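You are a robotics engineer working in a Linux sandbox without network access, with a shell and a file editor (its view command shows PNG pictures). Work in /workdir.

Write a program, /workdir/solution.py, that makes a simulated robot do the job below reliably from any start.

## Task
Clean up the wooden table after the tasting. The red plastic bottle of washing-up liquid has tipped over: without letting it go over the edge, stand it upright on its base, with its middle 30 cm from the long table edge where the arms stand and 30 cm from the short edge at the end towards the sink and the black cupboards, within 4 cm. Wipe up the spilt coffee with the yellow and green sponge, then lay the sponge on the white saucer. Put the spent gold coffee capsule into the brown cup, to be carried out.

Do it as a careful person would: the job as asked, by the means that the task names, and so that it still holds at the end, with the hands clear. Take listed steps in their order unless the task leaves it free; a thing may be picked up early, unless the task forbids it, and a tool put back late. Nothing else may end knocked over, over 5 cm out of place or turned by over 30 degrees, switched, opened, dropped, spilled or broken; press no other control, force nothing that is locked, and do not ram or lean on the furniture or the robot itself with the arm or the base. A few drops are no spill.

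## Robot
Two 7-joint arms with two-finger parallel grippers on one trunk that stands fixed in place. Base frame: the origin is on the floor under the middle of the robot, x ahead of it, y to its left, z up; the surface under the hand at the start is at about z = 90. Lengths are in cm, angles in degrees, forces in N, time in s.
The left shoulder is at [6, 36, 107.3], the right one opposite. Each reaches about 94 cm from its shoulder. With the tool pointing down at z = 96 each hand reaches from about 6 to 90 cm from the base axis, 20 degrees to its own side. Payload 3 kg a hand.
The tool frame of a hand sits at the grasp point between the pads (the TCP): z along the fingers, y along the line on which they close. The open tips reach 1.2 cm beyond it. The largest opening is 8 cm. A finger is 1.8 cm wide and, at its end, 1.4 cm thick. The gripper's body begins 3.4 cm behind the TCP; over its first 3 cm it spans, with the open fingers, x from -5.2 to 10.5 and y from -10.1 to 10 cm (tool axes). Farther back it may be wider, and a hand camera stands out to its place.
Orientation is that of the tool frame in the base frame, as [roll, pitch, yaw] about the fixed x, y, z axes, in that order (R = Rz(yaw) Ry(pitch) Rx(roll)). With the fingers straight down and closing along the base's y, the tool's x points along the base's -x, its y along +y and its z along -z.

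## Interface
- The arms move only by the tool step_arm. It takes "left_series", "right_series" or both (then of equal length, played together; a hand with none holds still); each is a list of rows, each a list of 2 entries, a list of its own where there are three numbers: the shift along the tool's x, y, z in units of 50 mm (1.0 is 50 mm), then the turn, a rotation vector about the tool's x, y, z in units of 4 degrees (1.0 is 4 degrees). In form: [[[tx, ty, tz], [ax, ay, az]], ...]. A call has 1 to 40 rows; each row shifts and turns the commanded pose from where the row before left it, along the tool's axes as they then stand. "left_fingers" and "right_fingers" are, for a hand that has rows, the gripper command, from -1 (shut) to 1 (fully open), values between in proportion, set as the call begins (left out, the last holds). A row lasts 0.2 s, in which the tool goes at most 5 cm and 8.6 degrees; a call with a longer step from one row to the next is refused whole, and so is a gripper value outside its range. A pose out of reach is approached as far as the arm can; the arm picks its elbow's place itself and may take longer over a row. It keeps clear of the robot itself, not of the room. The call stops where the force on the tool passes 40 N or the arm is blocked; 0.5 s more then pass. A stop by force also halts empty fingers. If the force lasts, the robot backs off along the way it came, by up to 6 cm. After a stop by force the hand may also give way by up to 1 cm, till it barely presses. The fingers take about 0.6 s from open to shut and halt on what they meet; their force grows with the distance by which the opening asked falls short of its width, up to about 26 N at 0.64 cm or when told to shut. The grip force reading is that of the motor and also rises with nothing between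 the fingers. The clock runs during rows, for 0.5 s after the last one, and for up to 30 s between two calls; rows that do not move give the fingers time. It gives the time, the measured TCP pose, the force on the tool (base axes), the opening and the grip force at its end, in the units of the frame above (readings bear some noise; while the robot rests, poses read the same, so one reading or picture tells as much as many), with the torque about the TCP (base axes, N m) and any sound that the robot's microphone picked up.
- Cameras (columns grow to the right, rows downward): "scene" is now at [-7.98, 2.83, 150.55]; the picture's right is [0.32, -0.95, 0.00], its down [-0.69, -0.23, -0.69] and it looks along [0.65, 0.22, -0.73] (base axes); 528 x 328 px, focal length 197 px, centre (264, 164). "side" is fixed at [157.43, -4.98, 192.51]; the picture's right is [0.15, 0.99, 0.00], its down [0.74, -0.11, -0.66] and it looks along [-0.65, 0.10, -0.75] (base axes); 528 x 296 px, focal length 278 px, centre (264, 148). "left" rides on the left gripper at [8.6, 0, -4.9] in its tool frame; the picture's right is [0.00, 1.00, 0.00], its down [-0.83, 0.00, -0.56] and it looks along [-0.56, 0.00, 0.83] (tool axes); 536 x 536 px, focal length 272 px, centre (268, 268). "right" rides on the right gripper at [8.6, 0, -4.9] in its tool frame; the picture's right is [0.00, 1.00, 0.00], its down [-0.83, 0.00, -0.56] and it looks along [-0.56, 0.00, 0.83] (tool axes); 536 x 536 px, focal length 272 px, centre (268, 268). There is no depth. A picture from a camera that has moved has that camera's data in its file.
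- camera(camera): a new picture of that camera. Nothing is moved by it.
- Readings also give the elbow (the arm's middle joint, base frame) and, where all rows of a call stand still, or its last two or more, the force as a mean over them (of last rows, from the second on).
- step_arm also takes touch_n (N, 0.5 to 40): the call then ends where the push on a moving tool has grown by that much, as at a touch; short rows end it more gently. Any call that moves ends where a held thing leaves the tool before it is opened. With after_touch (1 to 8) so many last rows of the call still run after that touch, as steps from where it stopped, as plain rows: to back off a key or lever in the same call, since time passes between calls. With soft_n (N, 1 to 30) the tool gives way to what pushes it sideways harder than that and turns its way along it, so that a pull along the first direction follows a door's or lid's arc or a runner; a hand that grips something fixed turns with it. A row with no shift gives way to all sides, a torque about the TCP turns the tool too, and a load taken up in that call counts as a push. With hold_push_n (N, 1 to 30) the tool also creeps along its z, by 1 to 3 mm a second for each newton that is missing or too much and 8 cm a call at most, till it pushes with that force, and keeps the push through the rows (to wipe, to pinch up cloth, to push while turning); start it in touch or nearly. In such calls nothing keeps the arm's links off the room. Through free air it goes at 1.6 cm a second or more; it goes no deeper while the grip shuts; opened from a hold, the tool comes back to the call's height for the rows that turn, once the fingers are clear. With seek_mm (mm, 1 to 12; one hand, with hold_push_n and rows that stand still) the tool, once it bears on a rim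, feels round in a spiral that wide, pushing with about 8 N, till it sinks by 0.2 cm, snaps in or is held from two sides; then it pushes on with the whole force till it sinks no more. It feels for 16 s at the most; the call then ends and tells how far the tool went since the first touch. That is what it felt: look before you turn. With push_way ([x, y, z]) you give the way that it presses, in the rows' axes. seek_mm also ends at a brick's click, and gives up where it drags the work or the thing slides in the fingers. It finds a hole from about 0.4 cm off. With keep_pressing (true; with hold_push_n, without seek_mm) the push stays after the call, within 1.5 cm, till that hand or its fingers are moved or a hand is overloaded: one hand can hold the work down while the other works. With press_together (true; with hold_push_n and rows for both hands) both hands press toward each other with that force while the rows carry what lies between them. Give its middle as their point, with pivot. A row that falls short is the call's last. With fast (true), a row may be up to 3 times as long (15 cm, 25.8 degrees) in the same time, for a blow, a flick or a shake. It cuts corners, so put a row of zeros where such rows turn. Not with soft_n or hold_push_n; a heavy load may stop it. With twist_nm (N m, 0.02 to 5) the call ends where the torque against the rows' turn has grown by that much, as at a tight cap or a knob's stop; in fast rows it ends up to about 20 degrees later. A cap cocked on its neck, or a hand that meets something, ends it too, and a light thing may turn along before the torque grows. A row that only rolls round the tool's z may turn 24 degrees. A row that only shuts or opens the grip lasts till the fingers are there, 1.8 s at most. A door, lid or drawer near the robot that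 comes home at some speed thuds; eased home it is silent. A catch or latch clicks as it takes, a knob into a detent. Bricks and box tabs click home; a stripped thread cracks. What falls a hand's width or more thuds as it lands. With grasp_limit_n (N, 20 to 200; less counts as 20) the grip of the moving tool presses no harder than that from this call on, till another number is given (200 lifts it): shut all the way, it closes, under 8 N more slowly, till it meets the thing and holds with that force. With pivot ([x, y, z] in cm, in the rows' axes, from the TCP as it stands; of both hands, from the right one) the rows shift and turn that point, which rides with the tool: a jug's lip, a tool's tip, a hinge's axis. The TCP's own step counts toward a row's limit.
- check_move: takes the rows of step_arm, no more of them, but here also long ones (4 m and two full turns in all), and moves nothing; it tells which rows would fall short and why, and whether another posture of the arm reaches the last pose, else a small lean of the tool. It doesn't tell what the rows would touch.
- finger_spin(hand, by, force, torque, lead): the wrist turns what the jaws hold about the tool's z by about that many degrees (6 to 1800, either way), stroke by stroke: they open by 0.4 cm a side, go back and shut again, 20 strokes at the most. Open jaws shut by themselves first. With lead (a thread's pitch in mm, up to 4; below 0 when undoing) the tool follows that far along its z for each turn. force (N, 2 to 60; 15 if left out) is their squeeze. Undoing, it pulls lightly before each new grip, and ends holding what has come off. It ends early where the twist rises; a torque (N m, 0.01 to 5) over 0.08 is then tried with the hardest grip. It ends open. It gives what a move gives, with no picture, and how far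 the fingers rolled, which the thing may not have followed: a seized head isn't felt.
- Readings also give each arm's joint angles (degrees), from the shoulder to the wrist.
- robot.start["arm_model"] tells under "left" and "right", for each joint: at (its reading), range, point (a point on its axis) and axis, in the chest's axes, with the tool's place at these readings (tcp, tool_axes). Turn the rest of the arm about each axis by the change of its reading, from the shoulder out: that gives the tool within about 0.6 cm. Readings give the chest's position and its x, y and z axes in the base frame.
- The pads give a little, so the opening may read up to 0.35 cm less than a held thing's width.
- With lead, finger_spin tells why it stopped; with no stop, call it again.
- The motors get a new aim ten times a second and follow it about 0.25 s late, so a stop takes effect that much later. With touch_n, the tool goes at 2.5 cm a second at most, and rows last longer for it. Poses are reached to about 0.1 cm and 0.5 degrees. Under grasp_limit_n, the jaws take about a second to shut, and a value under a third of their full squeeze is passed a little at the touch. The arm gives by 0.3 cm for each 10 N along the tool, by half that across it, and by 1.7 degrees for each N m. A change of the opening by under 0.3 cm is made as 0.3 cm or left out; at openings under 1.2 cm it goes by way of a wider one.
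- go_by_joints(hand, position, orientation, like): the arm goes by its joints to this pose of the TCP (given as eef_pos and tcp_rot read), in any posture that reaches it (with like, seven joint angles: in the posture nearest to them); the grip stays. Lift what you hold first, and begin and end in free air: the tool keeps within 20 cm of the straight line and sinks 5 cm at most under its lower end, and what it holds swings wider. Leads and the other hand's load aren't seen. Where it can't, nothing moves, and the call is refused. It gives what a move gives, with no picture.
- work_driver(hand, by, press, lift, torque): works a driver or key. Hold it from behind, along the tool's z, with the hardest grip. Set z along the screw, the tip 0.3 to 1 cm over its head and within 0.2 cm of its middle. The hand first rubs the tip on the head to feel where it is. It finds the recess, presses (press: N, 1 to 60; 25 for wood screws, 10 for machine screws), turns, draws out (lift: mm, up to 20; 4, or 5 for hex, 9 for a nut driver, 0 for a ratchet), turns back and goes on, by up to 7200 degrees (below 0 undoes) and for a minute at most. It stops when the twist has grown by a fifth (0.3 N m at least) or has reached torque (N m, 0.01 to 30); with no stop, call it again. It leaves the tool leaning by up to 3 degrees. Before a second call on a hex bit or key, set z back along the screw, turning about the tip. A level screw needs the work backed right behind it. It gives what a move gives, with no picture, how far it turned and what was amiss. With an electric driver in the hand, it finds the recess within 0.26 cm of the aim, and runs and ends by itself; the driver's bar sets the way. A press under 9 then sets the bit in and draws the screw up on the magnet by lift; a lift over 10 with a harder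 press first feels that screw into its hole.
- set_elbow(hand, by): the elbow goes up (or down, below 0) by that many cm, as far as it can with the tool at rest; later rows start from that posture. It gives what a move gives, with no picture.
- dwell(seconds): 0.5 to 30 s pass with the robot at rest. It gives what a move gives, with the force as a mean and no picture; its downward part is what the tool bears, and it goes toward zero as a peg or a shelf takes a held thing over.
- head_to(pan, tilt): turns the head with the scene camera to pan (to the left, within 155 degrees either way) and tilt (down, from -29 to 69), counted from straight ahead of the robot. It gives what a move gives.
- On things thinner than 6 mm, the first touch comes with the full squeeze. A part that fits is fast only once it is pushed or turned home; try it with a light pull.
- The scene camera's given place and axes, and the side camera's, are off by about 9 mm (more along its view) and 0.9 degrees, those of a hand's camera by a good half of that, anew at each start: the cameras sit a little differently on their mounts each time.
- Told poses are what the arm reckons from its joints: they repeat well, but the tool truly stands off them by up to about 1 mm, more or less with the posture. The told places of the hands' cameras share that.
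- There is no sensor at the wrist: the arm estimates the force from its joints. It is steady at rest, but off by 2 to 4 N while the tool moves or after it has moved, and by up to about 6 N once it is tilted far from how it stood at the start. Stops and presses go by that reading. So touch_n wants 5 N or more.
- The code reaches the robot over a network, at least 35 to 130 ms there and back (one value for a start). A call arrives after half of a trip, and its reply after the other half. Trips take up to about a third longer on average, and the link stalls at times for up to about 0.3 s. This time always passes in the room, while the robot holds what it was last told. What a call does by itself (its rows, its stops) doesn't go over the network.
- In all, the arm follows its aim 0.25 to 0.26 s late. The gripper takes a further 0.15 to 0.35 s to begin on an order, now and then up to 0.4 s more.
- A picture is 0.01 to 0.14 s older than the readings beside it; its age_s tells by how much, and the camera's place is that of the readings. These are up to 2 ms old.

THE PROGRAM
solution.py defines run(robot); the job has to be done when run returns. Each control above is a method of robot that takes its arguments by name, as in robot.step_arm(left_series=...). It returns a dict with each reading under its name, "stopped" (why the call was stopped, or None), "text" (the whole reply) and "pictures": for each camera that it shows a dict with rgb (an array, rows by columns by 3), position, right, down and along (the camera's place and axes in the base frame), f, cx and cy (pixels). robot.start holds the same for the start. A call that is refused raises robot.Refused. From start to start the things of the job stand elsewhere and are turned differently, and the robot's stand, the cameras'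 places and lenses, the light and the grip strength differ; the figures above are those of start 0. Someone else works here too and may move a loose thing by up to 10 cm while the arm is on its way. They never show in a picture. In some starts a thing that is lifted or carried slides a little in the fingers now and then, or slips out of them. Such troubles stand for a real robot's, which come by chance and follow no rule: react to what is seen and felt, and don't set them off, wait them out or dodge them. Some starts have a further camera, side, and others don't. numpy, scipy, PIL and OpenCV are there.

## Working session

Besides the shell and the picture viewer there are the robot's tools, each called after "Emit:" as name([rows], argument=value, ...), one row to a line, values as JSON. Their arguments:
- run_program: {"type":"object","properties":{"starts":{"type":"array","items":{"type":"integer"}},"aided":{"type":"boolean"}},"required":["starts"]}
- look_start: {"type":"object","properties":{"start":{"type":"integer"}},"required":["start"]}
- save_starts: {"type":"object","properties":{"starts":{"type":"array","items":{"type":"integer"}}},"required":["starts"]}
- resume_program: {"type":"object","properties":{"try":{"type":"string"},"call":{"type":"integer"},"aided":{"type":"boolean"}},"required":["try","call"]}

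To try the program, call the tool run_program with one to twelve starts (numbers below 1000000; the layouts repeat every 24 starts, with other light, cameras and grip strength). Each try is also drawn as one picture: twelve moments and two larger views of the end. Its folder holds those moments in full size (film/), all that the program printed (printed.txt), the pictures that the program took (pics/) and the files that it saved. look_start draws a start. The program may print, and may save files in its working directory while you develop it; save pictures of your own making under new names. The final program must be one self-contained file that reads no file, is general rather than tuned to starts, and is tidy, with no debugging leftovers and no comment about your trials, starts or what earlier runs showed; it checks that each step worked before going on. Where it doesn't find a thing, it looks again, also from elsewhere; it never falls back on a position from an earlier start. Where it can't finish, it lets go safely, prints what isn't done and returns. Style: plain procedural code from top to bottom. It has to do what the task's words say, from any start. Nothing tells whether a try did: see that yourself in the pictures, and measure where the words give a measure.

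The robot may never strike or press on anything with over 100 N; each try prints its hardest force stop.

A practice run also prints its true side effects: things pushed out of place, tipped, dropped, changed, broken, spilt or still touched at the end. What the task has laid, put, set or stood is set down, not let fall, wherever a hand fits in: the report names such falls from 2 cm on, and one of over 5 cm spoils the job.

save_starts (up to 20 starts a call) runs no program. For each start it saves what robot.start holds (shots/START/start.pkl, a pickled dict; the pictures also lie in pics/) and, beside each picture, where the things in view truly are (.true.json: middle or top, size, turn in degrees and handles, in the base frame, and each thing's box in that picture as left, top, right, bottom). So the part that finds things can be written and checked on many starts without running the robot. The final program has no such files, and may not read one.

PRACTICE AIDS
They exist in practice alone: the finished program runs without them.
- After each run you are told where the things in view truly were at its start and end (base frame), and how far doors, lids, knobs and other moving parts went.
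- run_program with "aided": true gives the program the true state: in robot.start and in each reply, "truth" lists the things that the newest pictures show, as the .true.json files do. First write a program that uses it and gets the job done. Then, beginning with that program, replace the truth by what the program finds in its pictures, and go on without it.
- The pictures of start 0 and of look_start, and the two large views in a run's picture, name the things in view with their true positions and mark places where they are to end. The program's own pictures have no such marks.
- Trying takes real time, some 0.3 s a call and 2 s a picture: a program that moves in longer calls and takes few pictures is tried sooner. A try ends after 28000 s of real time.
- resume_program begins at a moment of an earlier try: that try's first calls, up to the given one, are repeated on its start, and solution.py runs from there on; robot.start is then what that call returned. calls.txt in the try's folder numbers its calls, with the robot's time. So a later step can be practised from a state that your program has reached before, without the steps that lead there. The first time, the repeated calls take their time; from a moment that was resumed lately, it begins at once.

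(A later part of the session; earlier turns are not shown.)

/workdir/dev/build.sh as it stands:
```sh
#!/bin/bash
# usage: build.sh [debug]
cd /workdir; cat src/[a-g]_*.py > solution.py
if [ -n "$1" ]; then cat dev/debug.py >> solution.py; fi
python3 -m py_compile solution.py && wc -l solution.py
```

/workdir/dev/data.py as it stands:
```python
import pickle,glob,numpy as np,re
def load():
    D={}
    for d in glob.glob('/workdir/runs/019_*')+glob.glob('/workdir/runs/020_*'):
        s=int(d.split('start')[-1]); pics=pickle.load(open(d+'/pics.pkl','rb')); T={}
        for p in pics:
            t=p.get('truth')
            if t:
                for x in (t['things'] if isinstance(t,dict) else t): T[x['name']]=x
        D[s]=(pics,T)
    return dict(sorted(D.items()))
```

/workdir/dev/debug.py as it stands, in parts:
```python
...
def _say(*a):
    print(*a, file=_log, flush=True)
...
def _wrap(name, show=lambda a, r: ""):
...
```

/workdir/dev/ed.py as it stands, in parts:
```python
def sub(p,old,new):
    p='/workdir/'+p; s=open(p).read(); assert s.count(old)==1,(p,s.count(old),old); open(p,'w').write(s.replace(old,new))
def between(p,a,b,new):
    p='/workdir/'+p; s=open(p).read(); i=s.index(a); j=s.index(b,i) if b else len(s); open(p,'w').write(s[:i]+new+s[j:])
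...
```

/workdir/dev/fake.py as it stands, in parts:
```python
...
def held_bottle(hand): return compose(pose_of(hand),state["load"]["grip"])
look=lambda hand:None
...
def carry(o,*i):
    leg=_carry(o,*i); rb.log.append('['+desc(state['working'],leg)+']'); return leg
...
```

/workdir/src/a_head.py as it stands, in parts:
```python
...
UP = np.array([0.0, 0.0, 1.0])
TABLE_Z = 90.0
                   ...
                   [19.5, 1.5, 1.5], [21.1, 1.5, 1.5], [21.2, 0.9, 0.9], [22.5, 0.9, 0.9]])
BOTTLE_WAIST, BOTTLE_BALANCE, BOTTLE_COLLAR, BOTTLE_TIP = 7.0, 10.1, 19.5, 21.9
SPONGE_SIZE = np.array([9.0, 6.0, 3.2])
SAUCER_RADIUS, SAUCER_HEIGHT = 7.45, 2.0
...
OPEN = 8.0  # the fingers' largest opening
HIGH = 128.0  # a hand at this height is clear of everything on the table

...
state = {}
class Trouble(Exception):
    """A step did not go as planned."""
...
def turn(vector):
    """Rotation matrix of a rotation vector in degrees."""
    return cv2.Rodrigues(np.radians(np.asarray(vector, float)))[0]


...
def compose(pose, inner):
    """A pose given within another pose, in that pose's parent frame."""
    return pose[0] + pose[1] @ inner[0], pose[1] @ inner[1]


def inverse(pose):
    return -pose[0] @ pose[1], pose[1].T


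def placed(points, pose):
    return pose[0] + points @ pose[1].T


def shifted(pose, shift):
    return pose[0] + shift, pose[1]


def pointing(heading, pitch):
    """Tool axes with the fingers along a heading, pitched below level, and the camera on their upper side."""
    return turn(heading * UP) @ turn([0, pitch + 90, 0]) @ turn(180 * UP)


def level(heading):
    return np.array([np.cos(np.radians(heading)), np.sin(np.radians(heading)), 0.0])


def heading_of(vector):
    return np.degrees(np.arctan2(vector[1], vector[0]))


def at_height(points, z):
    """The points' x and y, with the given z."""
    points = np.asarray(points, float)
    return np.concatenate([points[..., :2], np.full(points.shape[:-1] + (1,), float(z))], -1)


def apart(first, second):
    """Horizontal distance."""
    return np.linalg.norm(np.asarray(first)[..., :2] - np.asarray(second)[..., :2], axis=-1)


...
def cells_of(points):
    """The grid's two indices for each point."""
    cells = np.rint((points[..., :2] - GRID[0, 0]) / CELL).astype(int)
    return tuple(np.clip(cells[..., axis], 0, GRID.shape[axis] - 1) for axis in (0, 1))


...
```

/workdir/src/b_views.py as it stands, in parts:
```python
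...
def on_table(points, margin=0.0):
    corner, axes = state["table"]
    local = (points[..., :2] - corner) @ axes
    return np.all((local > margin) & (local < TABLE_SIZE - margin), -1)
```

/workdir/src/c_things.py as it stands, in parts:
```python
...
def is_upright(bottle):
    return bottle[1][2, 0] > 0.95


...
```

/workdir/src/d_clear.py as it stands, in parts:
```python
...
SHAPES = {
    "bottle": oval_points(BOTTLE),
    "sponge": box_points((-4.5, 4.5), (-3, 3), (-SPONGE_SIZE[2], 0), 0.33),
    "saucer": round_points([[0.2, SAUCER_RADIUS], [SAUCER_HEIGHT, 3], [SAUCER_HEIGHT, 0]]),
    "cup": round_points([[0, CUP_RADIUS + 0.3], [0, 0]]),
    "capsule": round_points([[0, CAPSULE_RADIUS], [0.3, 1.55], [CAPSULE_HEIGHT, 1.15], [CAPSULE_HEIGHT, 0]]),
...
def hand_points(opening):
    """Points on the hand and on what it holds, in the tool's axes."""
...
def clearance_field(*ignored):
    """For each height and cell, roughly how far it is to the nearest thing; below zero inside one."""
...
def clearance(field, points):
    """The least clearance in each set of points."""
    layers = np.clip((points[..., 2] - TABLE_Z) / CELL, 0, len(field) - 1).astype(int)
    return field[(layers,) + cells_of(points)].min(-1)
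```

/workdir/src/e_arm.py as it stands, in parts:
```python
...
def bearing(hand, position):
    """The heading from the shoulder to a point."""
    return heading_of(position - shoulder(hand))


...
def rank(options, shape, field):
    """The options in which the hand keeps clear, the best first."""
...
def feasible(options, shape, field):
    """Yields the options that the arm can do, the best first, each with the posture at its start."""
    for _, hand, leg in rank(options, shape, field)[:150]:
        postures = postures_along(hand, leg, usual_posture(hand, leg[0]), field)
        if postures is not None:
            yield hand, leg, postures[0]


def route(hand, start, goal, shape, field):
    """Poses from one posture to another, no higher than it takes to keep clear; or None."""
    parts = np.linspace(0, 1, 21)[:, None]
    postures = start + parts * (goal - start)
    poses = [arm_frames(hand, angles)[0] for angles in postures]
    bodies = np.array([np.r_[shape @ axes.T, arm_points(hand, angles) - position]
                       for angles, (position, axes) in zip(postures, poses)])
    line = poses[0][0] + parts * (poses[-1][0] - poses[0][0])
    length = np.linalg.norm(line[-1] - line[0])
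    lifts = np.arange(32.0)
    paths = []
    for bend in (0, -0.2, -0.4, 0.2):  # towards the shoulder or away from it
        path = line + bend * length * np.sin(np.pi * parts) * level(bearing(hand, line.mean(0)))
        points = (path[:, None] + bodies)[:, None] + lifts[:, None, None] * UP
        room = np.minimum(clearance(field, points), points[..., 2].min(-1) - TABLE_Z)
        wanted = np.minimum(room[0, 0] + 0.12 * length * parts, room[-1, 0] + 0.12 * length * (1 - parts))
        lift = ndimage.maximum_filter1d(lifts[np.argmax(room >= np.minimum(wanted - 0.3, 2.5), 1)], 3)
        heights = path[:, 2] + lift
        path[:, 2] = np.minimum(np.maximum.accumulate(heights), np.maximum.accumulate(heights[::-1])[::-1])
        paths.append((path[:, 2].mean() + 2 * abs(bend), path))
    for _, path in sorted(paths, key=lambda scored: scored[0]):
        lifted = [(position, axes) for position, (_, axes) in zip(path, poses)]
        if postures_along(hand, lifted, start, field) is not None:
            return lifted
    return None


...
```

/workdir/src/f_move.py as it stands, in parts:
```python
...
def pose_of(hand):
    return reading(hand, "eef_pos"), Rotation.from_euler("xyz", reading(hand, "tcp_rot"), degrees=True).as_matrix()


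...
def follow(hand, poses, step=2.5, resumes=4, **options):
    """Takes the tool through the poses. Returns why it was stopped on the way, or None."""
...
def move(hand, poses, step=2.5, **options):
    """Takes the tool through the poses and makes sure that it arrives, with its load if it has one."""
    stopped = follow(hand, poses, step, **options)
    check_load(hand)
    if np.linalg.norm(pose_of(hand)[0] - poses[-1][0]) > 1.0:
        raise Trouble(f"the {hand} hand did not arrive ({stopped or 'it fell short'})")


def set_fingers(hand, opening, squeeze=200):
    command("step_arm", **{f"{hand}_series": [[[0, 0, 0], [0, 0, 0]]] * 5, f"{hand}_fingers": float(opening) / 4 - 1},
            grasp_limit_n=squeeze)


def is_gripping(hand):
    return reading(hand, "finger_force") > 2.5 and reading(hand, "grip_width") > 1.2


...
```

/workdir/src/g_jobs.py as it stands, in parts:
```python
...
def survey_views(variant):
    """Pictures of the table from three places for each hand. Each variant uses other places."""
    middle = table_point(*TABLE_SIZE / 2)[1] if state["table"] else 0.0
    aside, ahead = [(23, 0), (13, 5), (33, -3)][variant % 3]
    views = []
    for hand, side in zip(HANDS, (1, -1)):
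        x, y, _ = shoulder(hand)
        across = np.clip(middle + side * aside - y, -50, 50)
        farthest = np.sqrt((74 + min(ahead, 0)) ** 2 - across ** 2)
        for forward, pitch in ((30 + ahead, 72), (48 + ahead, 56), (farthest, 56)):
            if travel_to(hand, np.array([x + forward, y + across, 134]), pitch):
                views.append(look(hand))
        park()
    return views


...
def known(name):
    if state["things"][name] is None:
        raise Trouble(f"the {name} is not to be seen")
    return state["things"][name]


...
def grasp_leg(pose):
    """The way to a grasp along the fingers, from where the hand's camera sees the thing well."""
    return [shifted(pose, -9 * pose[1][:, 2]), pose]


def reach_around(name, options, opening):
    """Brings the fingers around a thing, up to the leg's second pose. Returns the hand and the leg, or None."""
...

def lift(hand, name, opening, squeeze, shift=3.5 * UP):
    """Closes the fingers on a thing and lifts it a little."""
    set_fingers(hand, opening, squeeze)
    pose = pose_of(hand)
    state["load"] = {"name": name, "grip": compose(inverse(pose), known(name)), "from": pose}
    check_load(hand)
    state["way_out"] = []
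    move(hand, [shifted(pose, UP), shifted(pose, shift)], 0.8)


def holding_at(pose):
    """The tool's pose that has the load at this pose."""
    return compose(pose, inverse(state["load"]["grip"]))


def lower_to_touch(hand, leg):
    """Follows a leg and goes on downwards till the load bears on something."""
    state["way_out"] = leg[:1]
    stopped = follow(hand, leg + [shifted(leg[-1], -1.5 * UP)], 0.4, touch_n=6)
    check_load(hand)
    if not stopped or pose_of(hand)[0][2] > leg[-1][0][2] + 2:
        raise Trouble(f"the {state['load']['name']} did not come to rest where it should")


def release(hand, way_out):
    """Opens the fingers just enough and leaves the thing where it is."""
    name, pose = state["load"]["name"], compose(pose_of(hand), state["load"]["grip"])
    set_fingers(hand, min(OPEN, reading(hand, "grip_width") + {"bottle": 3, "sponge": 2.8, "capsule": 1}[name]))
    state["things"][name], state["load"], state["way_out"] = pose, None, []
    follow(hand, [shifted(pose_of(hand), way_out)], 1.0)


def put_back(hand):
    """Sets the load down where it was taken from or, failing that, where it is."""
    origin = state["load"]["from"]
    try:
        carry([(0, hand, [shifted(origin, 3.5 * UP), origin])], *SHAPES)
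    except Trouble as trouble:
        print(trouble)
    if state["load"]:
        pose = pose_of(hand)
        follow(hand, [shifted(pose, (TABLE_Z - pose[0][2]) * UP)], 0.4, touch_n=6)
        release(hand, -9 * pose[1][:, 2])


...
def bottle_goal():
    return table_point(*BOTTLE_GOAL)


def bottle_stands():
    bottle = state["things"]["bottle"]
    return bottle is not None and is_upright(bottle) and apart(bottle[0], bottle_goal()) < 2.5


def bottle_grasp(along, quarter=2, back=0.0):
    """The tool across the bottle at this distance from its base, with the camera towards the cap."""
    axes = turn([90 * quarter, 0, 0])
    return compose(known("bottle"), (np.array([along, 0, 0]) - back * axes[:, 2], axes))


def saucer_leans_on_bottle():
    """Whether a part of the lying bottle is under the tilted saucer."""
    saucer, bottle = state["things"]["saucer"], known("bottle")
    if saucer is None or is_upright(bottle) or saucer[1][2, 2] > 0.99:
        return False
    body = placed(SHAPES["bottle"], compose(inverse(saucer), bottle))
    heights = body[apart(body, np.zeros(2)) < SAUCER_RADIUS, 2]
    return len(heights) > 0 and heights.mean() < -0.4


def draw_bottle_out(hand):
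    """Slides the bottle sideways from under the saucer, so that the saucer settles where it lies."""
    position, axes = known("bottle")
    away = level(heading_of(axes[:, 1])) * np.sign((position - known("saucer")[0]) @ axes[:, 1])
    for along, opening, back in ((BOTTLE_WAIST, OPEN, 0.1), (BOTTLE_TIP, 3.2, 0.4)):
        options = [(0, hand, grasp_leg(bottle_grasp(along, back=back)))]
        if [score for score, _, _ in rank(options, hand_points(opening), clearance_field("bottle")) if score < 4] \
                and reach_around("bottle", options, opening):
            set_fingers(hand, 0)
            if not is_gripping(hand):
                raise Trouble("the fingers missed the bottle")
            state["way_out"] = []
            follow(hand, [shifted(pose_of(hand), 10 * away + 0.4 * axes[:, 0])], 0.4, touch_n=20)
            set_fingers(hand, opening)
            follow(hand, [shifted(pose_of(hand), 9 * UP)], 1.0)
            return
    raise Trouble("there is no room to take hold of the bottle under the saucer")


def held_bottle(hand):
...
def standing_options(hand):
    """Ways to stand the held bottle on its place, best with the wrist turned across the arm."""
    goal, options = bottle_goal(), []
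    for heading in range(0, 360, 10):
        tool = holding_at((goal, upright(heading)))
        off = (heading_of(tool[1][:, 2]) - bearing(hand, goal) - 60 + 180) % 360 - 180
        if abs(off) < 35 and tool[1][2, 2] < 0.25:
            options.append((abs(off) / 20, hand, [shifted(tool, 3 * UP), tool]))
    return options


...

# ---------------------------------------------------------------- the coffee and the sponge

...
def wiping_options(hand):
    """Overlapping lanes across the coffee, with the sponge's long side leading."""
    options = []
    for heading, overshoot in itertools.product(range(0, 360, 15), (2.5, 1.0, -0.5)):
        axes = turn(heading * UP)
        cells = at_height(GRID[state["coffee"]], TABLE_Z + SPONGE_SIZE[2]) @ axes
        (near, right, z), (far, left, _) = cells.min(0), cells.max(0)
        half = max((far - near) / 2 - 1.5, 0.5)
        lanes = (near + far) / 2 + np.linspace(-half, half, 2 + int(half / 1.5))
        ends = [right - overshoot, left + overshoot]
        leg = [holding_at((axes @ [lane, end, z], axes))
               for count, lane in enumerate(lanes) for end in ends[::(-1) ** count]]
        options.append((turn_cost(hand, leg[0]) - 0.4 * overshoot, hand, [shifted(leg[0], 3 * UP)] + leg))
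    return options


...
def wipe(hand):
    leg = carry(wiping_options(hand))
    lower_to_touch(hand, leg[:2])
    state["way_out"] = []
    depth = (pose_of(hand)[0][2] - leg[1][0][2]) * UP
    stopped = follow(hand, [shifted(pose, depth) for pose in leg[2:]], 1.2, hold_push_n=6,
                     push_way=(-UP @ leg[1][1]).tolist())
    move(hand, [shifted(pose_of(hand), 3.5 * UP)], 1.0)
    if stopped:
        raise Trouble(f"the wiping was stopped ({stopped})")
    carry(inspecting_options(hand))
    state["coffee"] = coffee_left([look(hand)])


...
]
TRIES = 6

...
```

```bash
cd /workdir; ls dev runs | head -80; cat dev/ed.py dev/lg.sh dev/tr.py dev/debug.py; cat dev/lib.py; wc -l dev/fake.py
```

```text
dev:
build.sh
data.py
debug.py
e1.py
e10.py
e11.py
e2.py
e3.py
e4.py
e5.py
e6.py
e7.py
e8.py
e9.py
ed.py
fake.py
kin0.py
lg.sh
lib.py
lib0.py
m.png
m1.png
m2.png
m3.png
masks.py
mont.py
mounts.pkl
show.py
summ.py
t1.py
t10.py
t11.py
t12.py
t13.py
t14.py
t15.py
t16.py
t17.py
t18.py
t2.py
t3.py
t4.py
t5.py
t6.py
t7.py
t8.py
t8b.py
t9.py
t9b.py
tr.py
vis0.py

runs:
003_start0
004_start0
005_start0
006_start0
007_start10
008_start14
008_start19
008_start3
009_start1
009_start10
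009_start2
009_start20
009_start21
009_start4
010_start14
011_start1
011_start10
011_start12
011_start14
011_start4
012_start14
013_start19
014_start19
015_start12
015_start17
016_start12
def sub(p,old,new):
    p='/workdir/'+p; s=open(p).read(); assert s.count(old)==1,(p,s.count(old),old); open(p,'w').write(s.replace(old,new))
def between(p,a,b,new):
    p='/workdir/'+p; s=open(p).read(); i=s.index(a); j=s.index(b,i) if b else len(s); open(p,'w').write(s[:i]+new+s[j:])
A,B,C,D,E,F,G=['src/'+x+'.py' for x in 'a_head b_views c_things d_clear e_arm f_move g_jobs'.split()]
#!/bin/bash
# lg.sh run [grep-out] : compact log
grep -v "go_b  . \[.* 13[34]\.\|go_b  . \[.* 12[78]\.. *\] p80 h-*\(4[89]\|5[01]\)\|check_move ok\|^  > \|^  < \(carry\|approach\|release\|clear_away\|lower\|put_back\)\|      T \|      cup\|      saucer\|      sponge\|      capsule\|take_stock" /workdir/runs/$1*/log.txt | awk '/camera/{c=c" "$NF; next} {if(c){print "   pics"c; c=""} print}' | sed 's/grasp=200 *//; s/  */ /g; s/ step//' | cut -c1-170
exec(open('/workdir/dev/lib.py').read())
P=loadrun(sys.argv[1]); last=None
for i,p in enumerate(P):
    T=[v for k,v in p['truth'].items() if sys.argv[2] in k]
    if T and (T[0]['centre'],T[0].get('tilt'))!=last:
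        last=(T[0]['centre'],T[0].get('tilt')); print(i,'call',p['call'],last,T[0].get('yaw'),'tool',toolpose(p)[0])


# ================================================================ DEBUG
import pickle, time
np.set_printoptions(precision=1, suppress=True, linewidth=220)
_log = open("log.txt", "w")
_truth = {}
_pics = []
def _say(*a):
    print(*a, file=_log, flush=True)
def _desc(h):
    p, R = pose_of(h)
    return "%s %s p%.0f h%.0f w%.1f g%.1f F%s" % (h[0], p, np.degrees(np.arctan2(-R[2, 2], R[2, 0])), heading_of(R[:, 0] + R[:, 2]), reading(h, "grip_width"), reading(h, "finger_force"), reading(h, "force"))
_command = command
_n = [0]
def command(name, **k):
    _n[0] += 1
    try:
        r = _command(name, **k)
    except Exception as e:
        _say(_n[0], name, "REFUSED", str(e)[:300]); raise
    t = r.get("truth")
    if t:
        for x in (t["things"] if isinstance(t, dict) else t): _truth[x["name"]] = x
    h = k.get("hand") or k.get("camera") or ("left" if "left_series" in k else "right")
    if name == "camera":
        pic = dict(r["pictures"][h]); pic["rgb"] = np.asarray(pic["rgb"]); pic["cam"] = h; pic["call"] = _n[0]; pic["truth"] = dict(_truth)
        _pics.append(pic); _say(_n[0], "camera", h, "pic", len(_pics) - 1)
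    elif name == "check_move":
        _say(_n[0], name, r["text"][:200].replace("\n", " ") if "fall short" in r["text"] else "ok")
    else:
        extra = {a: (len(b) if "series" in a else b) for a, b in k.items() if a not in ("hand", "position", "orientation", "like", "push_way")}
        _say(_n[0], "t%.0f" % r["clock"], name[:4], " ".join("%s=%s" % (a.split("_")[-1] if "series" in a or "fingers" in a else a[:5], round(b, 2)) for a, b in extra.items()), _desc(h), "STOP " + r["stopped"][8:].split(";")[0].replace("the force on the tool changed by as much as was asked", "touch") if r.get("stopped") else "", [l for l in r["text"].split("\n") if "sound" in l or "heard" in l or "microphone" in l] or "")
    return r
def _wrap(name, show=lambda a, r: ""):
    f = globals()[name]
    def g(*a, **k):
        _say("  >", name); t0 = time.process_time()
        try:
            r = f(*a, **k)
        except Trouble as e:
            _say("  ! ", name, e); raise
        _say("  <", name, "%.1fs" % (time.process_time() - t0), show(a, r))
        return r
    globals()[name] = g
def _things(*a):
    out = []
    for n, p in state["things"].items():
        out.append("%s %s" % (n, None if p is None else "%s x%s z%s" % (p[0], p[1][:, 0].round(2).tolist(), p[1][:, 2].round(2).tolist())))
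    return "\n      ".join([""] + out + ["coffee %.1f in_cup %s goal %s" % (state["coffee"].sum() / 4, state["capsule_in_cup"], bottle_goal())] +
                           ["T %s %s yaw %s tilt %s" % (n, x["centre"], x.get("yaw"), x.get("tilt")) for n, x in _truth.items() if any(w in n for w in ("sauc", "cup", "spon", "caps", "wash"))])
_wrap("take_stock", _things)
_wrap("look_closer", lambda a, r: "%s %s shift %s" % (a[1], state["things"][a[1]][0], (r[-1][0] - a[2][-1][0]).round(2).tolist()))
_wrap("held_bottle", lambda a, r: "grip %s x%s base %s up%s" % (state["load"]["grip"][0], state["load"]["grip"][1][:, 0].round(2).tolist(), compose(pose_of(a[0]), state["load"]["grip"])[0], compose(pose_of(a[0]), state["load"]["grip"])[1][:, 0].round(3).tolist()))
_wrap("wipe", lambda a, r: "coffee %.1f" % (state["coffee"].sum() / 4))
for _f in ("approach", "carry", "clear_away", "lower_to_touch", "release", "put_back", "draw_bottle_out"): _wrap(_f)
_fit = fit_outline
def fit_outline(views, name, pose, slack):
    a, p = _fit(views, name, pose, slack)
    if len(views) == 1:
        colour, miss, middle, reach = OUTLINES[name]
        _say("    fit", name, "agreed %.1f of %.1f" % (a, outline_rays(views[0], colour, pose[0] + middle * pose[1][:, 0], reach)[:, 6].sum()))
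    return a, p
_run = run
def run(robot):
    try:
        _run(robot)
    finally:
        for p in _pics: p["rgb"] = cv2.imencode(".png", p["rgb"])[1]
        pickle.dump({"pics": _pics, "mounts": state["mounts"], "table": state["table"], "truth": _truth}, open("views.pkl", "wb"))
        print("clock %.0f calls %d" % (state["readings"]["clock"], _n[0]))
import sys,glob,pickle,time
exec(''.join(open(f).read() for f in sorted(glob.glob('/workdir/src/[a-g]_*.py'))))
np.set_printoptions(precision=2,suppress=True,linewidth=250)
def loadrun(r):
    d=pickle.load(open(glob.glob(f'/workdir/runs/{r}*/views.pkl')[0] if not r.startswith('/') else r,'rb'))
    for p in d['pics']: p['rgb']=cv2.imdecode(p['rgb'],1)
    state.update(mounts=d['mounts'],table=d['table'],load=None,spill=np.zeros(GRID.shape[:2],bool))
    return d['pics']
def montage(ims,cols,out='/workdir/dev/m.png',scale=1):
    ims=list(ims)
    while len(ims)%cols: ims.append(np.zeros_like(ims[0]))
    m=np.vstack([np.hstack(ims[i:i+cols]) for i in range(0,len(ims),cols)])
    cv2.imwrite(out,cv2.resize(m,None,fx=scale,fy=scale,interpolation=cv2.INTER_AREA)[...,::-1])
def toolpose(p):
    R=np.array([p['right'],p['down'],p['along']]).T
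    C=np.array([[0,1,0],[-0.829,0,-0.559],[-0.559,0,0.829]]).T
    A=R@C.T
    return np.array(p['position'])-A@[8.6,0,-4.9],A
75 dev/fake.py
```

View /workdir/start0/pics/000_side.png

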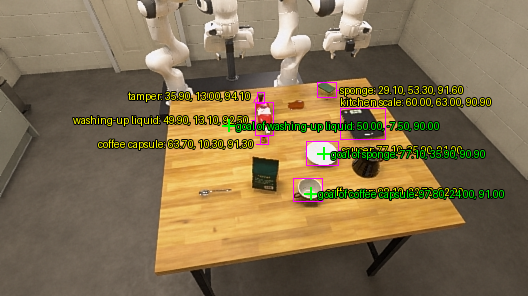

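```bash
cd /workdir; cat dev/fake.py
```

```text
import sys,time,glob; sys.path.insert(0,'dev')
from data import *
exec(''.join(open(f).read() for f in sorted(glob.glob('src/[a-g]_*.py'))))
np.set_printoptions(precision=1,suppress=True,linewidth=250)
D=load(); M=pickle.load(open('dev/mounts.pkl','rb')); ST=pickle.load(open('shots/0/start.pkl','rb'))
class Refused(Exception): pass
class Fake:
    Refused=Refused
    def __init__(s): s.q={h:np.array(ST[h+'_joint angles']) for h in HANDS}; s.w={h:8. for h in HANDS}; s.f={h:0 for h in HANDS}; s.log=[]
    def rep(s,stopped=None):
        r={'stopped':stopped,'text':'ok'}
        for h in HANDS:
            p,R=arm_frames(h,s.q[h])[0]
            r.update({h+'_eef_pos':p,h+'_tcp_rot':Rotation.from_matrix(R).as_euler('xyz',degrees=True),h+'_joint angles':s.q[h],h+'_grip_width':s.w[h],h+'_finger_force':s.f[h]})
        return r
    def go_by_joints(s,hand,position,orientation,like): s.q[hand]=np.array(like); return s.rep()
    def check_move(s,**k): return {'text':'ok'}
    def step_arm(s,touch_n=None,**k):
        h='left' if 'left_series' in k else 'right'
        if h+'_fingers' in k:
            w=(k[h+'_fingers']+1)*4; held={'bottle':7.6,'sponge':4.2,'capsule':2.6}[s.target]
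            s.w[h]=max(w,held) if w<held+0.01 and w<4.3 and (w==0 or s.target=='sponge') else w; s.f[h]=20*(w==0 or abs(w-4.2)<0.01)
        p,R=arm_frames(h,s.q[h])[0]
        for t,a in k[h+'_series']:
            p=p+R@np.array(t)*5; R=R@turn(np.array(a)*4)
            q=solve_arm(h,(p,R),s.q[h])
            if q is None: s.log.append('SHORT'); break
            s.q[h]=q
            pts=placed(hand_points(s.w[h]),(p,R))
            if state['load']:
                n=len(HAND_BODY); low=placed(placed(SHAPES[state['load']['name']][::7],state['load']['grip']),(p,R))[:,2].min()-(1.0 if state['load']['name']=='sponge' and apart(p,known('saucer')[0])<3 else 0); s.top=max(s.top,low)
                if touch_n and low<90.05: return s.rep('touch')
            for n,f in s.obst.items():
                d=f(np.r_[pts,arm_points(h,q)]).min()
                if d<s.near.get(n,(9,))[0]: s.near[n]=(d,)
        return s.rep()
def cyl(c,r,top): return lambda P:np.maximum(apart(P,c)-r(P[:,2]-90),P[:,2]-top)
def obst(T):
    o={}; c=lambda n:np.array(T[n]['centre'])
    o['tamper']=cyl(c('tamper'),lambda z:np.where(z<2,2.8,1.7),98.2)
    o['jug']=cyl(c('server lid'),lambda z:np.interp(z,[0,8,11],[6.2,5.5,4]),102.8)
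    R=turn(T['coffee bag']['yaw']*UP)
    def bag(P):
        L=(P-c('coffee bag'))@R; return np.max([abs(L[:,0])-5.35,abs(L[:,1])-np.interp(P[:,2]-90,[0,8,18.4],[3.75,3.5,0.5]),P[:,2]-108.4],0)
    o['bag']=bag
    o['scale']=lambda P:np.max([abs(P[:,0]-c('kitchen scale')[0])-11,abs(P[:,1]-c('kitchen scale')[1])-8.5,P[:,2]-92],0)
    o['table']=lambda P:P[:,2]-90+2
    return o
look_closer=lambda hand,name,leg:leg
def held_bottle(hand): return compose(pose_of(hand),state["load"]["grip"])
look=lambda hand:None
_cl=coffee_left
_carry=carry; _approach=approach
def desc(h,leg):
    p,R=leg[-1]; return '%s p%.0f o%.0f z%.1f'%(h[0],np.degrees(np.arctan2(-R[2,2],R[2,0])),(heading_of(R[:,0]+R[:,2])-bearing(h,p)+180)%360-180,p[2])
def carry(o,*i):
    leg=_carry(o,*i); rb.log.append('['+desc(state['working'],leg)+']'); return leg
def approach(o,op,n):
    rb.target=n; r=_approach(o,op,n); rb.log.append(n+':'+(desc(*r) if r else 'NONE')); return r
for s in sorted(D,key=lambda s:s%24):
    if len(sys.argv)>1 and str(s%24) not in sys.argv[1:]: continue
    pics,T=D[s]; rb=Fake(); rb.start=ST; rb.target='bottle'; rb.obst={}
    state.clear(); state.update(robot=rb,mounts=M[s],arms={hand: {key: np.array(value, float) for key, value in ST["arm_model"][hand].items()} for hand in HANDS},chest=(np.array(ST['chest position']),np.eye(3)),spill=np.zeros(GRID.shape[:2],bool),load=None,working=None,way_out=[])
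    state['readings']=rb.rep()
    V=[make_view(p['cam'],p) for p in pics]; state['table']=find_table(V[3:7]); coffee_left=_cl
    t0=time.time(); take_stock(V[3:7]+V[1:3]); coffee_left=lambda v:np.zeros(GRID.shape[:2],bool)
    if state['things']['sponge'] is None: state['things']['sponge']=fit_outline([V[9]],'sponge',best_pose([V[9]],'green',np.array([T['sponge']['centre']])+[0,0,1.6],[turn(h*UP) for h in range(0,180,15)],lattice([-3.8, 0, 3.8], [-2.3, 0, 2.3], [0]), lattice([-3, 0, 3], [-4, 4], [0])),[2,2,0,0,0,20])[1]
    rb.obst=obst(T); print('L',s%24,'stock %.1fs'%(time.time()-t0))
    for i,(w,done,do) in enumerate(STEPS):
        rb.near={}; rb.top=90; rb.log=[]; t0=time.time()
        if done(): continue
        try: do()
        except Trouble as e: rb.log.append('TROUBLE '+str(e))
        clear_away()
        print('   ',' '.join(rb.log),'| top %.1f'%(rb.top-90),{k:round(float(v[0]),1) for k,v in rb.near.items() if v[0]<1.8},'%.0fs'%(time.time()-t0))
```

```bash
cd /workdir; ls runs | tail -8; dev/lg.sh 022_start0 | head -90
```

```text
020_start29
020_start38
020_start39
021_start0
022_start0
022_start1
022_start2
022_start4
1 t6 go_b r [ 28. -62. 128.] p80 h-50 w8.0 g0.0 F[-0.9 1.3 0.1] 
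 pics 0 1 2 3 4 5
 bottle [38.9 13.3 92.5] x[1.0, -0.02, 0.0] z[-0.0, 0.0, 1.0]
 coffee 58.0 in_cup False goal [49.8 -7.8 90. ]
16 t34 go_b r [ 45.8 13.2 127.9] p90 h-2 w8.0 g0.0 F[-0.2 -1.6 0. ] 
18 t39 series=22 r [ 45.9 13.1 101.7] p90 h-1 w8.0 g0.1 F[ 0.4 -1.1 0.5] 
 pics 6
 fit bottle agreed 35.9 of 88.5
 < look_closer 0.1s bottle [38.7 13.1 92.5] shift [-0.15, -0.05, 0.0]
20 t43 series=20 touch=7 r [45.7 12.9 92.5] p90 h-1 w8.0 g0.1 F[ 0.2 -1.2 -0.1] 
21 t45 series=5 fingers=-1.0 r [45.6 12.9 92.5] p90 h-1 w7.1 g26.3 F[ 0.3 -1.3 -0.9] 
22 t47 series=5 fingers=1.0 r [45.6 12.9 92.5] p90 h-1 w8.0 g0.1 F[ 0.6 -1.1 -0.8] 
23 t49 series=7 touch=10 r [48.8 13. 92.5] p90 h-0 w8.0 g0.0 F[-0.7 0.2 -1.4] 
24 t51 series=5 fingers=-1.0 r [48.8 13. 92.5] p90 h-0 w7.7 g25.8 F[-0.4 0.3 -1.3] 
25 t53 series=6 r [50.3 13. 96.1] p90 h-0 w7.7 g25.5 F[-1.5 -1.4 -6. ] 
 pics 7
 < held_bottle 0.0s grip [-10.1 0.1 -0.3] x[1.0, -0.0, 0.01] base [40.3 12.9 96.4] up[1.0, -0.005, -0.011]
28 t62 series=40 r [ 49.8 -0.4 100.6] p54 h163 w7.7 g25.9 F[ 0. -0.7 -4.9] 
29 t67 series=20 r [ 49.6 -7.7 103. ] p-1 h90 w7.7 g26.3 F[-2.6 -1.3 -5.4] 
 pics 8
 < held_bottle 0.1s grip [-10.2 0.2 -1.6] x[1.0, -0.01, 0.08] base [49.8 -9.1 92.8] up[-0.008, 0.061, 0.998]
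32 t73 series=22 r [ 49.6 -7. 103.2] p-4 h89 w7.7 g25.8 F[-1.2 -2.3 -6.2] 
 pics 9
 < held_bottle 0.1s grip [-10.2 0.2 -1.8] x[1.0, -0.01, 0.09] base [49.7 -8. 93. ] up[-0.001, 0.015, 1.0]
34 t76 series=13 touch=6 r [ 49.6 -7. 100.2] p-4 h89 w7.7 g25.4 F[-1.6 -0.6 -5.8] STOP in row 11 (right hand): touch 
35 t77 series=5 fingers=1.0 r [ 49.7 -7.1 100.2] p-4 h89 w8.0 g0.1 F[-2.9 -0.4 -0.8] 
36 t80 series=10 r [ 49.6 -16. 99.6] p-4 h89 w8.0 g0.0 F[-0.2 0.2 -0.5] 
37 t85 series=21 r [ 49.7 -15.9 128.1] p-4 h89 w8.0 g0.0 F[-2.3 -1.8 -1.1] 
38 t91 go_b r [ 28. -62. 128.] p80 h-50 w8.0 g0.0 F[-0.4 0.2 -0.3] 
 pics 10 11 12 13 14 15
52 t110 go_b r [ 28. -62. 128.] p80 h-50 w8.0 g0.2 F[ 0.1 -0.3 -0.4] 
 bottle [ 36.2 -14.6 92.5] x[0.88, 0.45, 0.17] z[-0.15, -0.08, 0.99]
 coffee 57.0 in_cup False goal [49.8 -7.8 90. ]
53 t114 go_b r [ 41. -12.2 128. ] p80 h27 w8.0 g0.1 F[-2.3 -0.1 -0.1] 
55 t119 series=22 r [ 41. -12.2 102.7] p80 h27 w8.0 g0.0 F[-2. -1.3 -0.1] 
 pics 16
 fit bottle agreed 6.3 of 30.1
 < look_closer 0.0s bottle [ 35.1 -15. 92.5] shift [-1.0, -0.55, -0.0]
57 t124 series=22 touch=7 r [ 41.2 -12. 93.7] p80 h26 w8.0 g0.0 F[-1.6 -0.8 -0.8] 
58 t127 series=5 fingers=-1.0 r [ 41.2 -12. 93.7] p80 h26 w0.0 g19.6 F[-1.3 -0.6 -0.4] 
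59 t129 series=5 fingers=1.0 r [ 41.2 -12. 93.7] p80 h26 w8.0 g0.2 F[-1.6 0. -1. ] 
60 t131 series=7 touch=10 r [ 44.1 -10.5 94.3] p80 h26 w8.0 g0.2 F[-1.6 -0.9 0.3] 
61 t133 series=5 fingers=-1.0 r [ 44.1 -10.5 94.3] p80 h26 w0.0 g20.3 F[-1.5 -0.8 0.2] 
62 t136 series=9 r [ 42.7 -11.3 103.2] p80 h27 w0.0 g20.5 F[-1.8 -0.6 -1.1] 
63 t141 series=21 r [ 42.8 -11.3 127.8] p80 h27 w0.0 g20.1 F[-1. 0.6 -0.1] 
64 t143 series=5 fingers=1.0 r [ 42.8 -11.3 127.8] p80 h27 w8.0 g0.1 F[-0.9 0.6 0. ] 
65 t146 go_b r [ 28. -62. 128.] p80 h-50 w8.0 g0.0 F[ 0.1 -0.5 -1.4] 
 pics 17 18 19
72 t155 go_b l [ 28. 62. 128.] p80 h50 w8.0 g0.0 F[ 0.3 1.5 -1.4] 
 pics 20 21 22
 bottle [49.8 -5.5 92.4] x[0.08, 1.0, -0.0] z[0.0, 0.0, 1.0]
 coffee 56.5 in_cup False goal [49.8 -7.8 90. ]
80 t174 go_b r [ 50.3 1.4 128. ] p90 h86 w8.0 g0.0 F[-0.6 -1.3 -1. ] 
82 t179 series=22 r [ 50.4 1.4 101.4] p90 h85 w8.0 g0.1 F[ 0.7 -1.4 -0.5] 
 pics 23
 fit bottle agreed 34.5 of 79.2
 < look_closer 0.0s bottle [49.7 -6.1 92.4] shift [0.17, -0.55, -0.0]
84 t183 series=19 touch=7 r [50.5 0.9 92.4] p90 h84 w8.0 g0.0 F[-2.3 0. 0.4] 
85 t185 series=5 fingers=-1.0 r [50.5 0.9 92.4] p90 h84 w7.4 g26.1 F[-1.9 -0.2 0.3] 
86 t187 series=5 fingers=1.0 r [50.5 0.9 92.4] p90 h84 w8.0 g0.2 F[-2. -0.2 0.3] 
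87 t189 series=7 touch=10 r [50.7 4. 92.4] p90 h84 w8.0 g0.1 F[-0.6 -1.4 -1.2] 
88 t191 series=5 fingers=-1.0 r [50.7 4. 92.4] p90 h84 w7.7 g26.2 F[-0.1 -1.2 -1. ] 
89 t193 series=6 r [50.9 5.5 95.9] p90 h84 w7.7 g25.8 F[ 0. -0.5 -6.7] 
 pics 24
 < held_bottle 0.1s grip [-9.3 0.5 1.2] x[0.98, -0.03, -0.17] base [50.5 -3.9 94.7] up[0.067, 0.983, 0.172]
92 t199 series=22 r [ 49.5 -7.3 102.4] p10 h88 w7.7 g26.2 F[-1.2 -0.5 -6.3] 
 pics 25
 < held_bottle 0.0s grip [-9.2 0.7 0.3] x[0.99, -0.05, -0.12] base [49.9 -8.7 93.3] up[-0.012, 0.054, 0.998]
95 t204 series=22 r [ 49.6 -7. 102.2] p7 h88 w7.7 g25.0 F[-1.2 -1.4 -6.4] 
 pics 26
 < held_bottle 0.1s grip [-9.3 1.7 -1.3] x[0.99, -0.12, -0.03] base [50.8 -9.3 93.1] up[-0.069, 0.088, 0.994]
98 t210 series=22 r [ 49.2 -6.2 102.4] p2 h84 w7.7 g24.9 F[-2.8 -0.8 -5.9] 
 pics 27
 < held_bottle 0.0s grip [-9.4 1.6 -1.4] x[0.99, -0.11, -0.03] base [49.7 -7.8 92.9] up[0.004, -0.003, 1.0]
100 t213 series=13 touch=6 r [49.2 -6.2 99.4] p2 h84 w7.7 g25.7 F[-1.3 -1.7 -4.9] STOP in row 11 (right hand): touch 
101 t214 series=5 fingers=1.0 r [49.2 -6.2 99.4] p2 h84 w8.0 g0.1 F[-2. -2.1 0.6] 
102 t217 series=10 r [ 49.2 -15.2 99.7] p2 h84 w8.0 g0.0 F[-0.8 -0.5 -2. ] 
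103 t222 series=21 r [ 49.2 -15.2 128. ] p2 h84 w8.0 g0.1 F[-0.7 -0.5 -0.8] 
104 t229 go_b r [ 28. -62. 128.] p80 h-50 w8.0 g0.0 F[-0.8 0.2 -0.5] 
 pics 28 29 30
111 t237 go_b l [ 28. 62. 128.] p80 h50 w8.0 g0.0 F[-0.2 0.5 -1.2] 
 pics 31 32 33
118 t247 go_b r [ 28. -62. 128.] p80 h-50 w8.0 g0.1 F[-1. -0.3 -0.7] 
 bottle [ 48.9 -12.9 92.5] x[0.26, -0.97, -0.03] z[0.01, -0.03, 1.0]
 coffee 56.8 in_cup False goal [49.8 -7.8 90. ]
119 t251 go_b r [ 50.9 -19.9 128. ] p92 h-75 w8.0 g0.0 F[-0.3 -1. -0.6] 
121 t256 series=22 r [ 50.9 -20. 101.2] p92 h-75 w8.0 g0.1 F[-0.9 -0.5 -1.3] 
 pics 34
 fit bottle agreed 39.2 of 72.6
 < look_closer 0.0s bottle [ 48.9 -12.4 92.5] shift [-0.05, 0.49, -0.0]
```

```bash
cd /workdir; cat > /tmp/e.py <<'EOF'
exec(open('/workdir/dev/ed.py').read())
between(G,'def bottle_stands():','# ---------------------------------------------------------------- the coffee and the sponge','''def bottle_stands():
    bottle = state["things"]["bottle"]
    return bottle is not None and is_upright(bottle) and apart(bottle[0], bottle_goal()) < 3


def bottle_grasp(bottle, along, back, flip=0):
    """The tool across the lying bottle at this distance from its base. Unflipped, the camera is towards the cap."""
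    return compose(bottle, (np.array([along, 0, back]), pointing(flip, 90)))


def lifting_options(hand, bottle):
    """The fingers only just span the bottle: they come in at its waist, centre it, and move up to its balance."""
    return [(cost, hand, grasp_leg(bottle_grasp(bottle, BOTTLE_WAIST, back)) + [bottle_grasp(bottle, along, back)])
            for cost, along, back in ((0, BOTTLE_BALANCE, 0), (1, BOTTLE_BALANCE, 0.5), (2, BOTTLE_BALANCE - 1, 0))]


def saucer_leans_on_bottle():
    """Whether a part of the lying bottle is under the tilted saucer."""
    saucer = state["things"]["saucer"]
    if saucer is None or saucer[1][2, 2] > 0.99:
        return False
    body = placed(SHAPES["bottle"], compose(inverse(saucer), known("bottle")))
    heights = body[apart(body, np.zeros(2)) < SAUCER_RADIUS, 2]
    return len(heights) > 0 and heights.mean() < -0.4


def place_beside_saucer():
    """The bottle's pose once it is drawn sideways from under the saucer, which then settles where it lies."""
    position, axes = known("bottle")
    away = level(heading_of(axes[:, 1])) * np.sign((position - known("saucer")[0]) @ axes[:, 1])
    return position + 10 * away + 0.4 * axes[:, 0], axes


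def place_with_room(hand):
    """The nearest pose that the lying bottle can slide to, and where the hand has room to lift it."""
    (position, axes), field = known("bottle"), clearance_field("bottle")
    arm = BOTTLE_BALANCE * axes[:, 0]

    def slid(shift, spin):
        return position + shift + arm - turn(spin * UP) @ arm, turn(spin * UP) @ axes

    for distance, spin, heading in itertools.product((3, 8, 13, 18), (0, 30, -30, 60, -60), range(0, 360, 45)):
        shift = distance * level(heading)
        way = np.array([placed(SHAPES["bottle"][::53], slid(part * shift, part * spin)) for part in (0.4, 0.7, 1)])
        free = on_table(way, 4).all() and clearance(field, way).min() > 0 and not state["coffee"][cells_of(way[-1])].any()
        if free and all(any(feasible(lifting_options(hand, slid(shift, spin + off))[:1], hand_points(OPEN), field - 2))
                        for off in (-12, 12)):
            return slid(shift, spin)
    raise Trouble("there is no room to lift the bottle")


def slide_bottle(place):
    """Slides the lying bottle over the table, by its waist or else by its tip."""
    for along, opening, back in ((BOTTLE_WAIST, OPEN, 0.1), (BOTTLE_TIP, 3.2, 0.4)):
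        options = [(flip / 360 + (hand == "left") / 2, hand,
                    grasp_leg(bottle_grasp(known("bottle"), along, back, flip)) + [bottle_grasp(place, along, back, flip)])
                   for hand in HANDS for flip in (0, 180)]
        roomy = [option for option in rank(options, hand_points(opening), clearance_field("bottle")) if option[0] < 4]
        reached = reach_around("bottle", roomy, opening)
        if reached:
            hand, leg = reached
            set_fingers(hand, 0)
            if not is_gripping(hand):
                raise Trouble("the fingers missed the bottle")
            state["way_out"] = grasp_leg(leg[2])[:1]
            follow(hand, leg[2:], 0.4, touch_n=20)
            set_fingers(hand, opening)
            state["way_out"] = grasp_leg(pose_of(hand))[:1]
            return
    raise Trouble("there is no room to take hold of the bottle")


def move_standing_bottle(hand):
    """Carries the bottle by its cap from where it stands to its place."""
    cap = known("bottle")[0] + (BOTTLE_COLLAR + 0.9) * UP
    options = [(abs(off) / 90, hand, grasp_leg((cap, pointing(bearing(hand, cap) + off, 90)))) for off in range(-90, 91, 45)]
    if not reach_around("bottle", options, OPEN):
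        raise Trouble("there is no room to take hold of the bottle")
    lift(hand, "bottle", 0, 200)
    tool = holding_at((bottle_goal(), known("bottle")[1]))
    lower_to_touch(hand, carry([(0, hand, [shifted(tool, HOVER * UP), tool])]))
    release(hand, 6 * UP)


def swing_of(grip):
    """By how much the held bottle's cap is tilted back towards the hand."""
    return np.degrees(np.arctan2(-grip[1][2, 0], grip[1][0, 0]))


def bottle_has_swung(hand):
    """Looks how the bottle sits in the fingers, and tells whether the hand has to make up for a change."""
    before = state["load"]["grip"]
    now = find_bottle_in_hand(look(hand), pose_of(hand), before)
    if now is None:
        return False
    swung = abs(swing_of(now) - swing_of(before)) > 3.5 and -now[0][0] < BOTTLE_SHOULDER  # from there on it hangs plumb
    if swung or np.linalg.norm(now[0] - before[0]) > 1:
        state["load"]["grip"] = now
    return swung


def standing_options(hand):
    """Ways to stand the held bottle on its place, best with the wrist turned across the arm."""
    goal, grip = bottle_goal(), state["load"]["grip"]
    pitch = max(swing_of(grip), -4)  # any lower, the wrist would meet the table
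    options = []
    for off in range(30, 91, 10):
        axes = pointing(bearing(hand, goal) + off, pitch)
        tool = goal - axes @ grip[0], axes
        options.append((abs(off - 60) / 20, hand, [shifted(tool, HOVER * UP), tool]))
    return options


def stand_bottle():
    hand = "right"  # the bottle's place is at that arm's end of the table
    if is_upright(known("bottle")):
        return move_standing_bottle(hand)
    if saucer_leans_on_bottle():
        return slide_bottle(place_beside_saucer())
    reached = reach_around("bottle", lifting_options(hand, known("bottle")), OPEN)
    if not reached:
        return slide_bottle(place_with_room(hand))
    set_fingers(hand, 0)
    set_fingers(hand, OPEN)
    state["way_out"] = grasp_leg(reached[1][2])[:1]
    move(hand, reached[1][2:], 0.5, touch_n=10)
    lift(hand, "bottle", 0, 200, 3 * UP + 1.3 * at_height(known("bottle")[1][:, 0], 0))
    bottle_has_swung(hand)
    for _ in range(3):
        carry(standing_options(hand))
        if not bottle_has_swung(hand):
            break
    hanging = compose(pose_of(hand), state["load"]["grip"])[0][2] - TABLE_Z
    lower_to_touch(hand, [pose_of(hand), shifted(pose_of(hand), -max(hanging, HOVER) * UP)], early=np.inf)
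    release(hand, -9 * level(heading_of(pose_of(hand)[1][:, 2])))


''')
sub(G,'def lift(hand, name, opening, squeeze, shift=3.5 * UP):','def lift(hand, name, opening, squeeze, shift=HOVER * UP):')
sub(G,'''def lower_to_touch(hand, leg):
    """Follows a leg and goes on downwards till the load bears on something."""''','''def lower_to_touch(hand, leg, early=2.0):
    """Follows a leg and goes on downwards till the load bears on something, at most so much before the leg's end."""''')
sub(G,'leg[-1][0][2] + 2:\n        raise Trouble(f"the {state','leg[-1][0][2] + early:\n        raise Trouble(f"the {state')
sub(G,'[shifted(origin, 3.5 * UP), origin]','[shifted(origin, HOVER * UP), origin]')
sub(G,'[shifted(leg[0], 3 * UP)] + leg','[shifted(leg[0], HOVER * UP)] + leg')
sub(G,'move(hand, [shifted(pose_of(hand), 3.5 * UP)], 1.0)','move(hand, [shifted(pose_of(hand), HOVER * UP)], 1.0)')
sub(G,'hand, [shifted(tool, 3 * UP), tool]))\n    lower_to_touch','hand, [shifted(tool, HOVER * UP), tool]))\n    lower_to_touch')
sub(G,'[(23, 0), (13, 5), (33, -3)]','[(23, 0), (33, -3), (13, 5)]')
sub(G,'TRIES = 6','TRIES = 8')
sub(A,'BOTTLE_WAIST, BOTTLE_BALANCE, BOTTLE_COLLAR, BOTTLE_TIP = 7.0, 10.1, 19.5, 21.9','BOTTLE_WAIST, BOTTLE_BALANCE, BOTTLE_SHOULDER, BOTTLE_COLLAR, BOTTLE_TIP = 7.0, 10.1, 12.8, 19.5, 21.9')
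sub(A,'HIGH = 128.0','HOVER = 2.3  # how far a load is lifted\nHIGH = 128.0')
sub(E,'lifts = np.arange(32.0)','lifts = np.r_[0:5:0.5, 5:32]')
sub(E,'points[..., 2].min(-1) - TABLE_Z)','points[..., 2].min(-1) - TABLE_Z + 1)')
sub('dev/debug.py','_wrap("held_bottle", lambda a, r: "grip %s x%s base %s up%s" % (','_wrap("bottle_has_swung", lambda a, r: "%s grip %s swing %.1f base %s up%s" % (r, ')
sub('dev/debug.py','state["load"]["grip"][1][:, 0].round(2).tolist(), compose','swing_of(state["load"]["grip"]), compose')
sub('dev/debug.py','"draw_bottle_out"','"slide_bottle", "place_with_room", "move_standing_bottle"')
sub('dev/debug.py','_run = run','''_fbh = find_bottle_in_hand
def find_bottle_in_hand(*a):
    g = _fbh(*a); _say("    in hand", g and "%s swing %.1f" % (g[0], swing_of(g))); return g
_run = run''')
sub('dev/fake.py','def held_bottle(hand): return compose(pose_of(hand),state["load"]["grip"])','def bottle_has_swung(hand): return False')
EOF
python3 /tmp/e.py; dev/build.sh debug; time python3 dev/fake.py 0 3 12 14 19 6 2>&1 | cut -c1-250
```

```text
1498 solution.py
L 0 stock 0.8s
    bottle:r p89 o-49 z92.8 [r p-0 o60 z100.1] | top 5.8 {'tamper': 0.5} 1s
    sponge:l p90 o178 z92.2 [l p90 o-159 z92.2] [l p58 o-155 z99.0] [l p90 o-150 z93.2] | top 5.5 {} 2s
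    capsule:l p62 o0 z92.0 [l p42 o-18 z95.5] | top 7.1 {} 1s
L 3 stock 0.7s
    bottle:NONE bottle:r p90 o-63 z92.9 | top 0.0 {} 1s
    sponge:l p90 o96 z92.2 [l p90 o87 z92.2] [l p58 o138 z99.0] TROUBLE there is no clear way for the sponge [l p90 o96 z92.2] | top 4.7 {'table': 1.7} 2s
    capsule:l p55 o0 z92.0 [l p37 o-24 z95.7] | top 7.1 {} 1s
L 6 stock 0.8s
    capsule:r p62 o0 z92.0 [r p62 o-10 z92.0] | top 6.3 {} 1s
    bottle:r p89 o-30 z92.7 [r p-0 o60 z100.1] | top 5.9 {} 1s
    sponge:l p90 o104 z92.2 [l p90 o-151 z92.2] [l p58 o-130 z99.0] [l p90 o-123 z93.2] | top 5.5 {} 2s
    capsule:l p62 o0 z92.0 [l p42 o-6 z95.5] | top 7.6 {} 1s
L 12 stock 0.7s
    bottle:r p89 o-45 z92.8 [r p-0 o60 z100.1] | top 5.8 {} 1s
    sponge:l p90 o-20 z92.2 [l p90 o73 z92.2] [l p58 o151 z99.0] [l p90 o148 z93.2] | top 5.7 {} 2s
    capsule:l p62 o0 z92.0 [l p42 o24 z95.5] | top 7.0 {} 1s
L 14 stock 0.7s
    bottle:NONE bottle:r p90 o-22 z92.9 | top 0.0 {} 1s
    sponge:l p90 o-103 z92.2 [l p90 o-63 z92.2] [l p58 o-73 z99.0] TROUBLE there is no clear way for the sponge [l p90 o-103 z92.2] | top 4.8 {} 2s
    capsule:l p62 o24 z92.0 [l p47 o6 z95.3] | top 7.4 {} 1s
L 19 stock 0.6s
    bottle:r p90 o-61 z92.6 | top 0.0 {} 0s
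    sponge:l p90 o-169 z92.2 [l p90 o130 z92.2] [l p58 o-159 z99.0] TROUBLE there is no clear way for the sponge [l p90 o-169 z92.2] | top 4.8 {} 2s
    capsule:l p70 o0 z92.0 [l p37 o49 z96.9] | top 6.8 {} 1s
real	0m29.689s
user	0m29.712s
sys	0m1.385s
```

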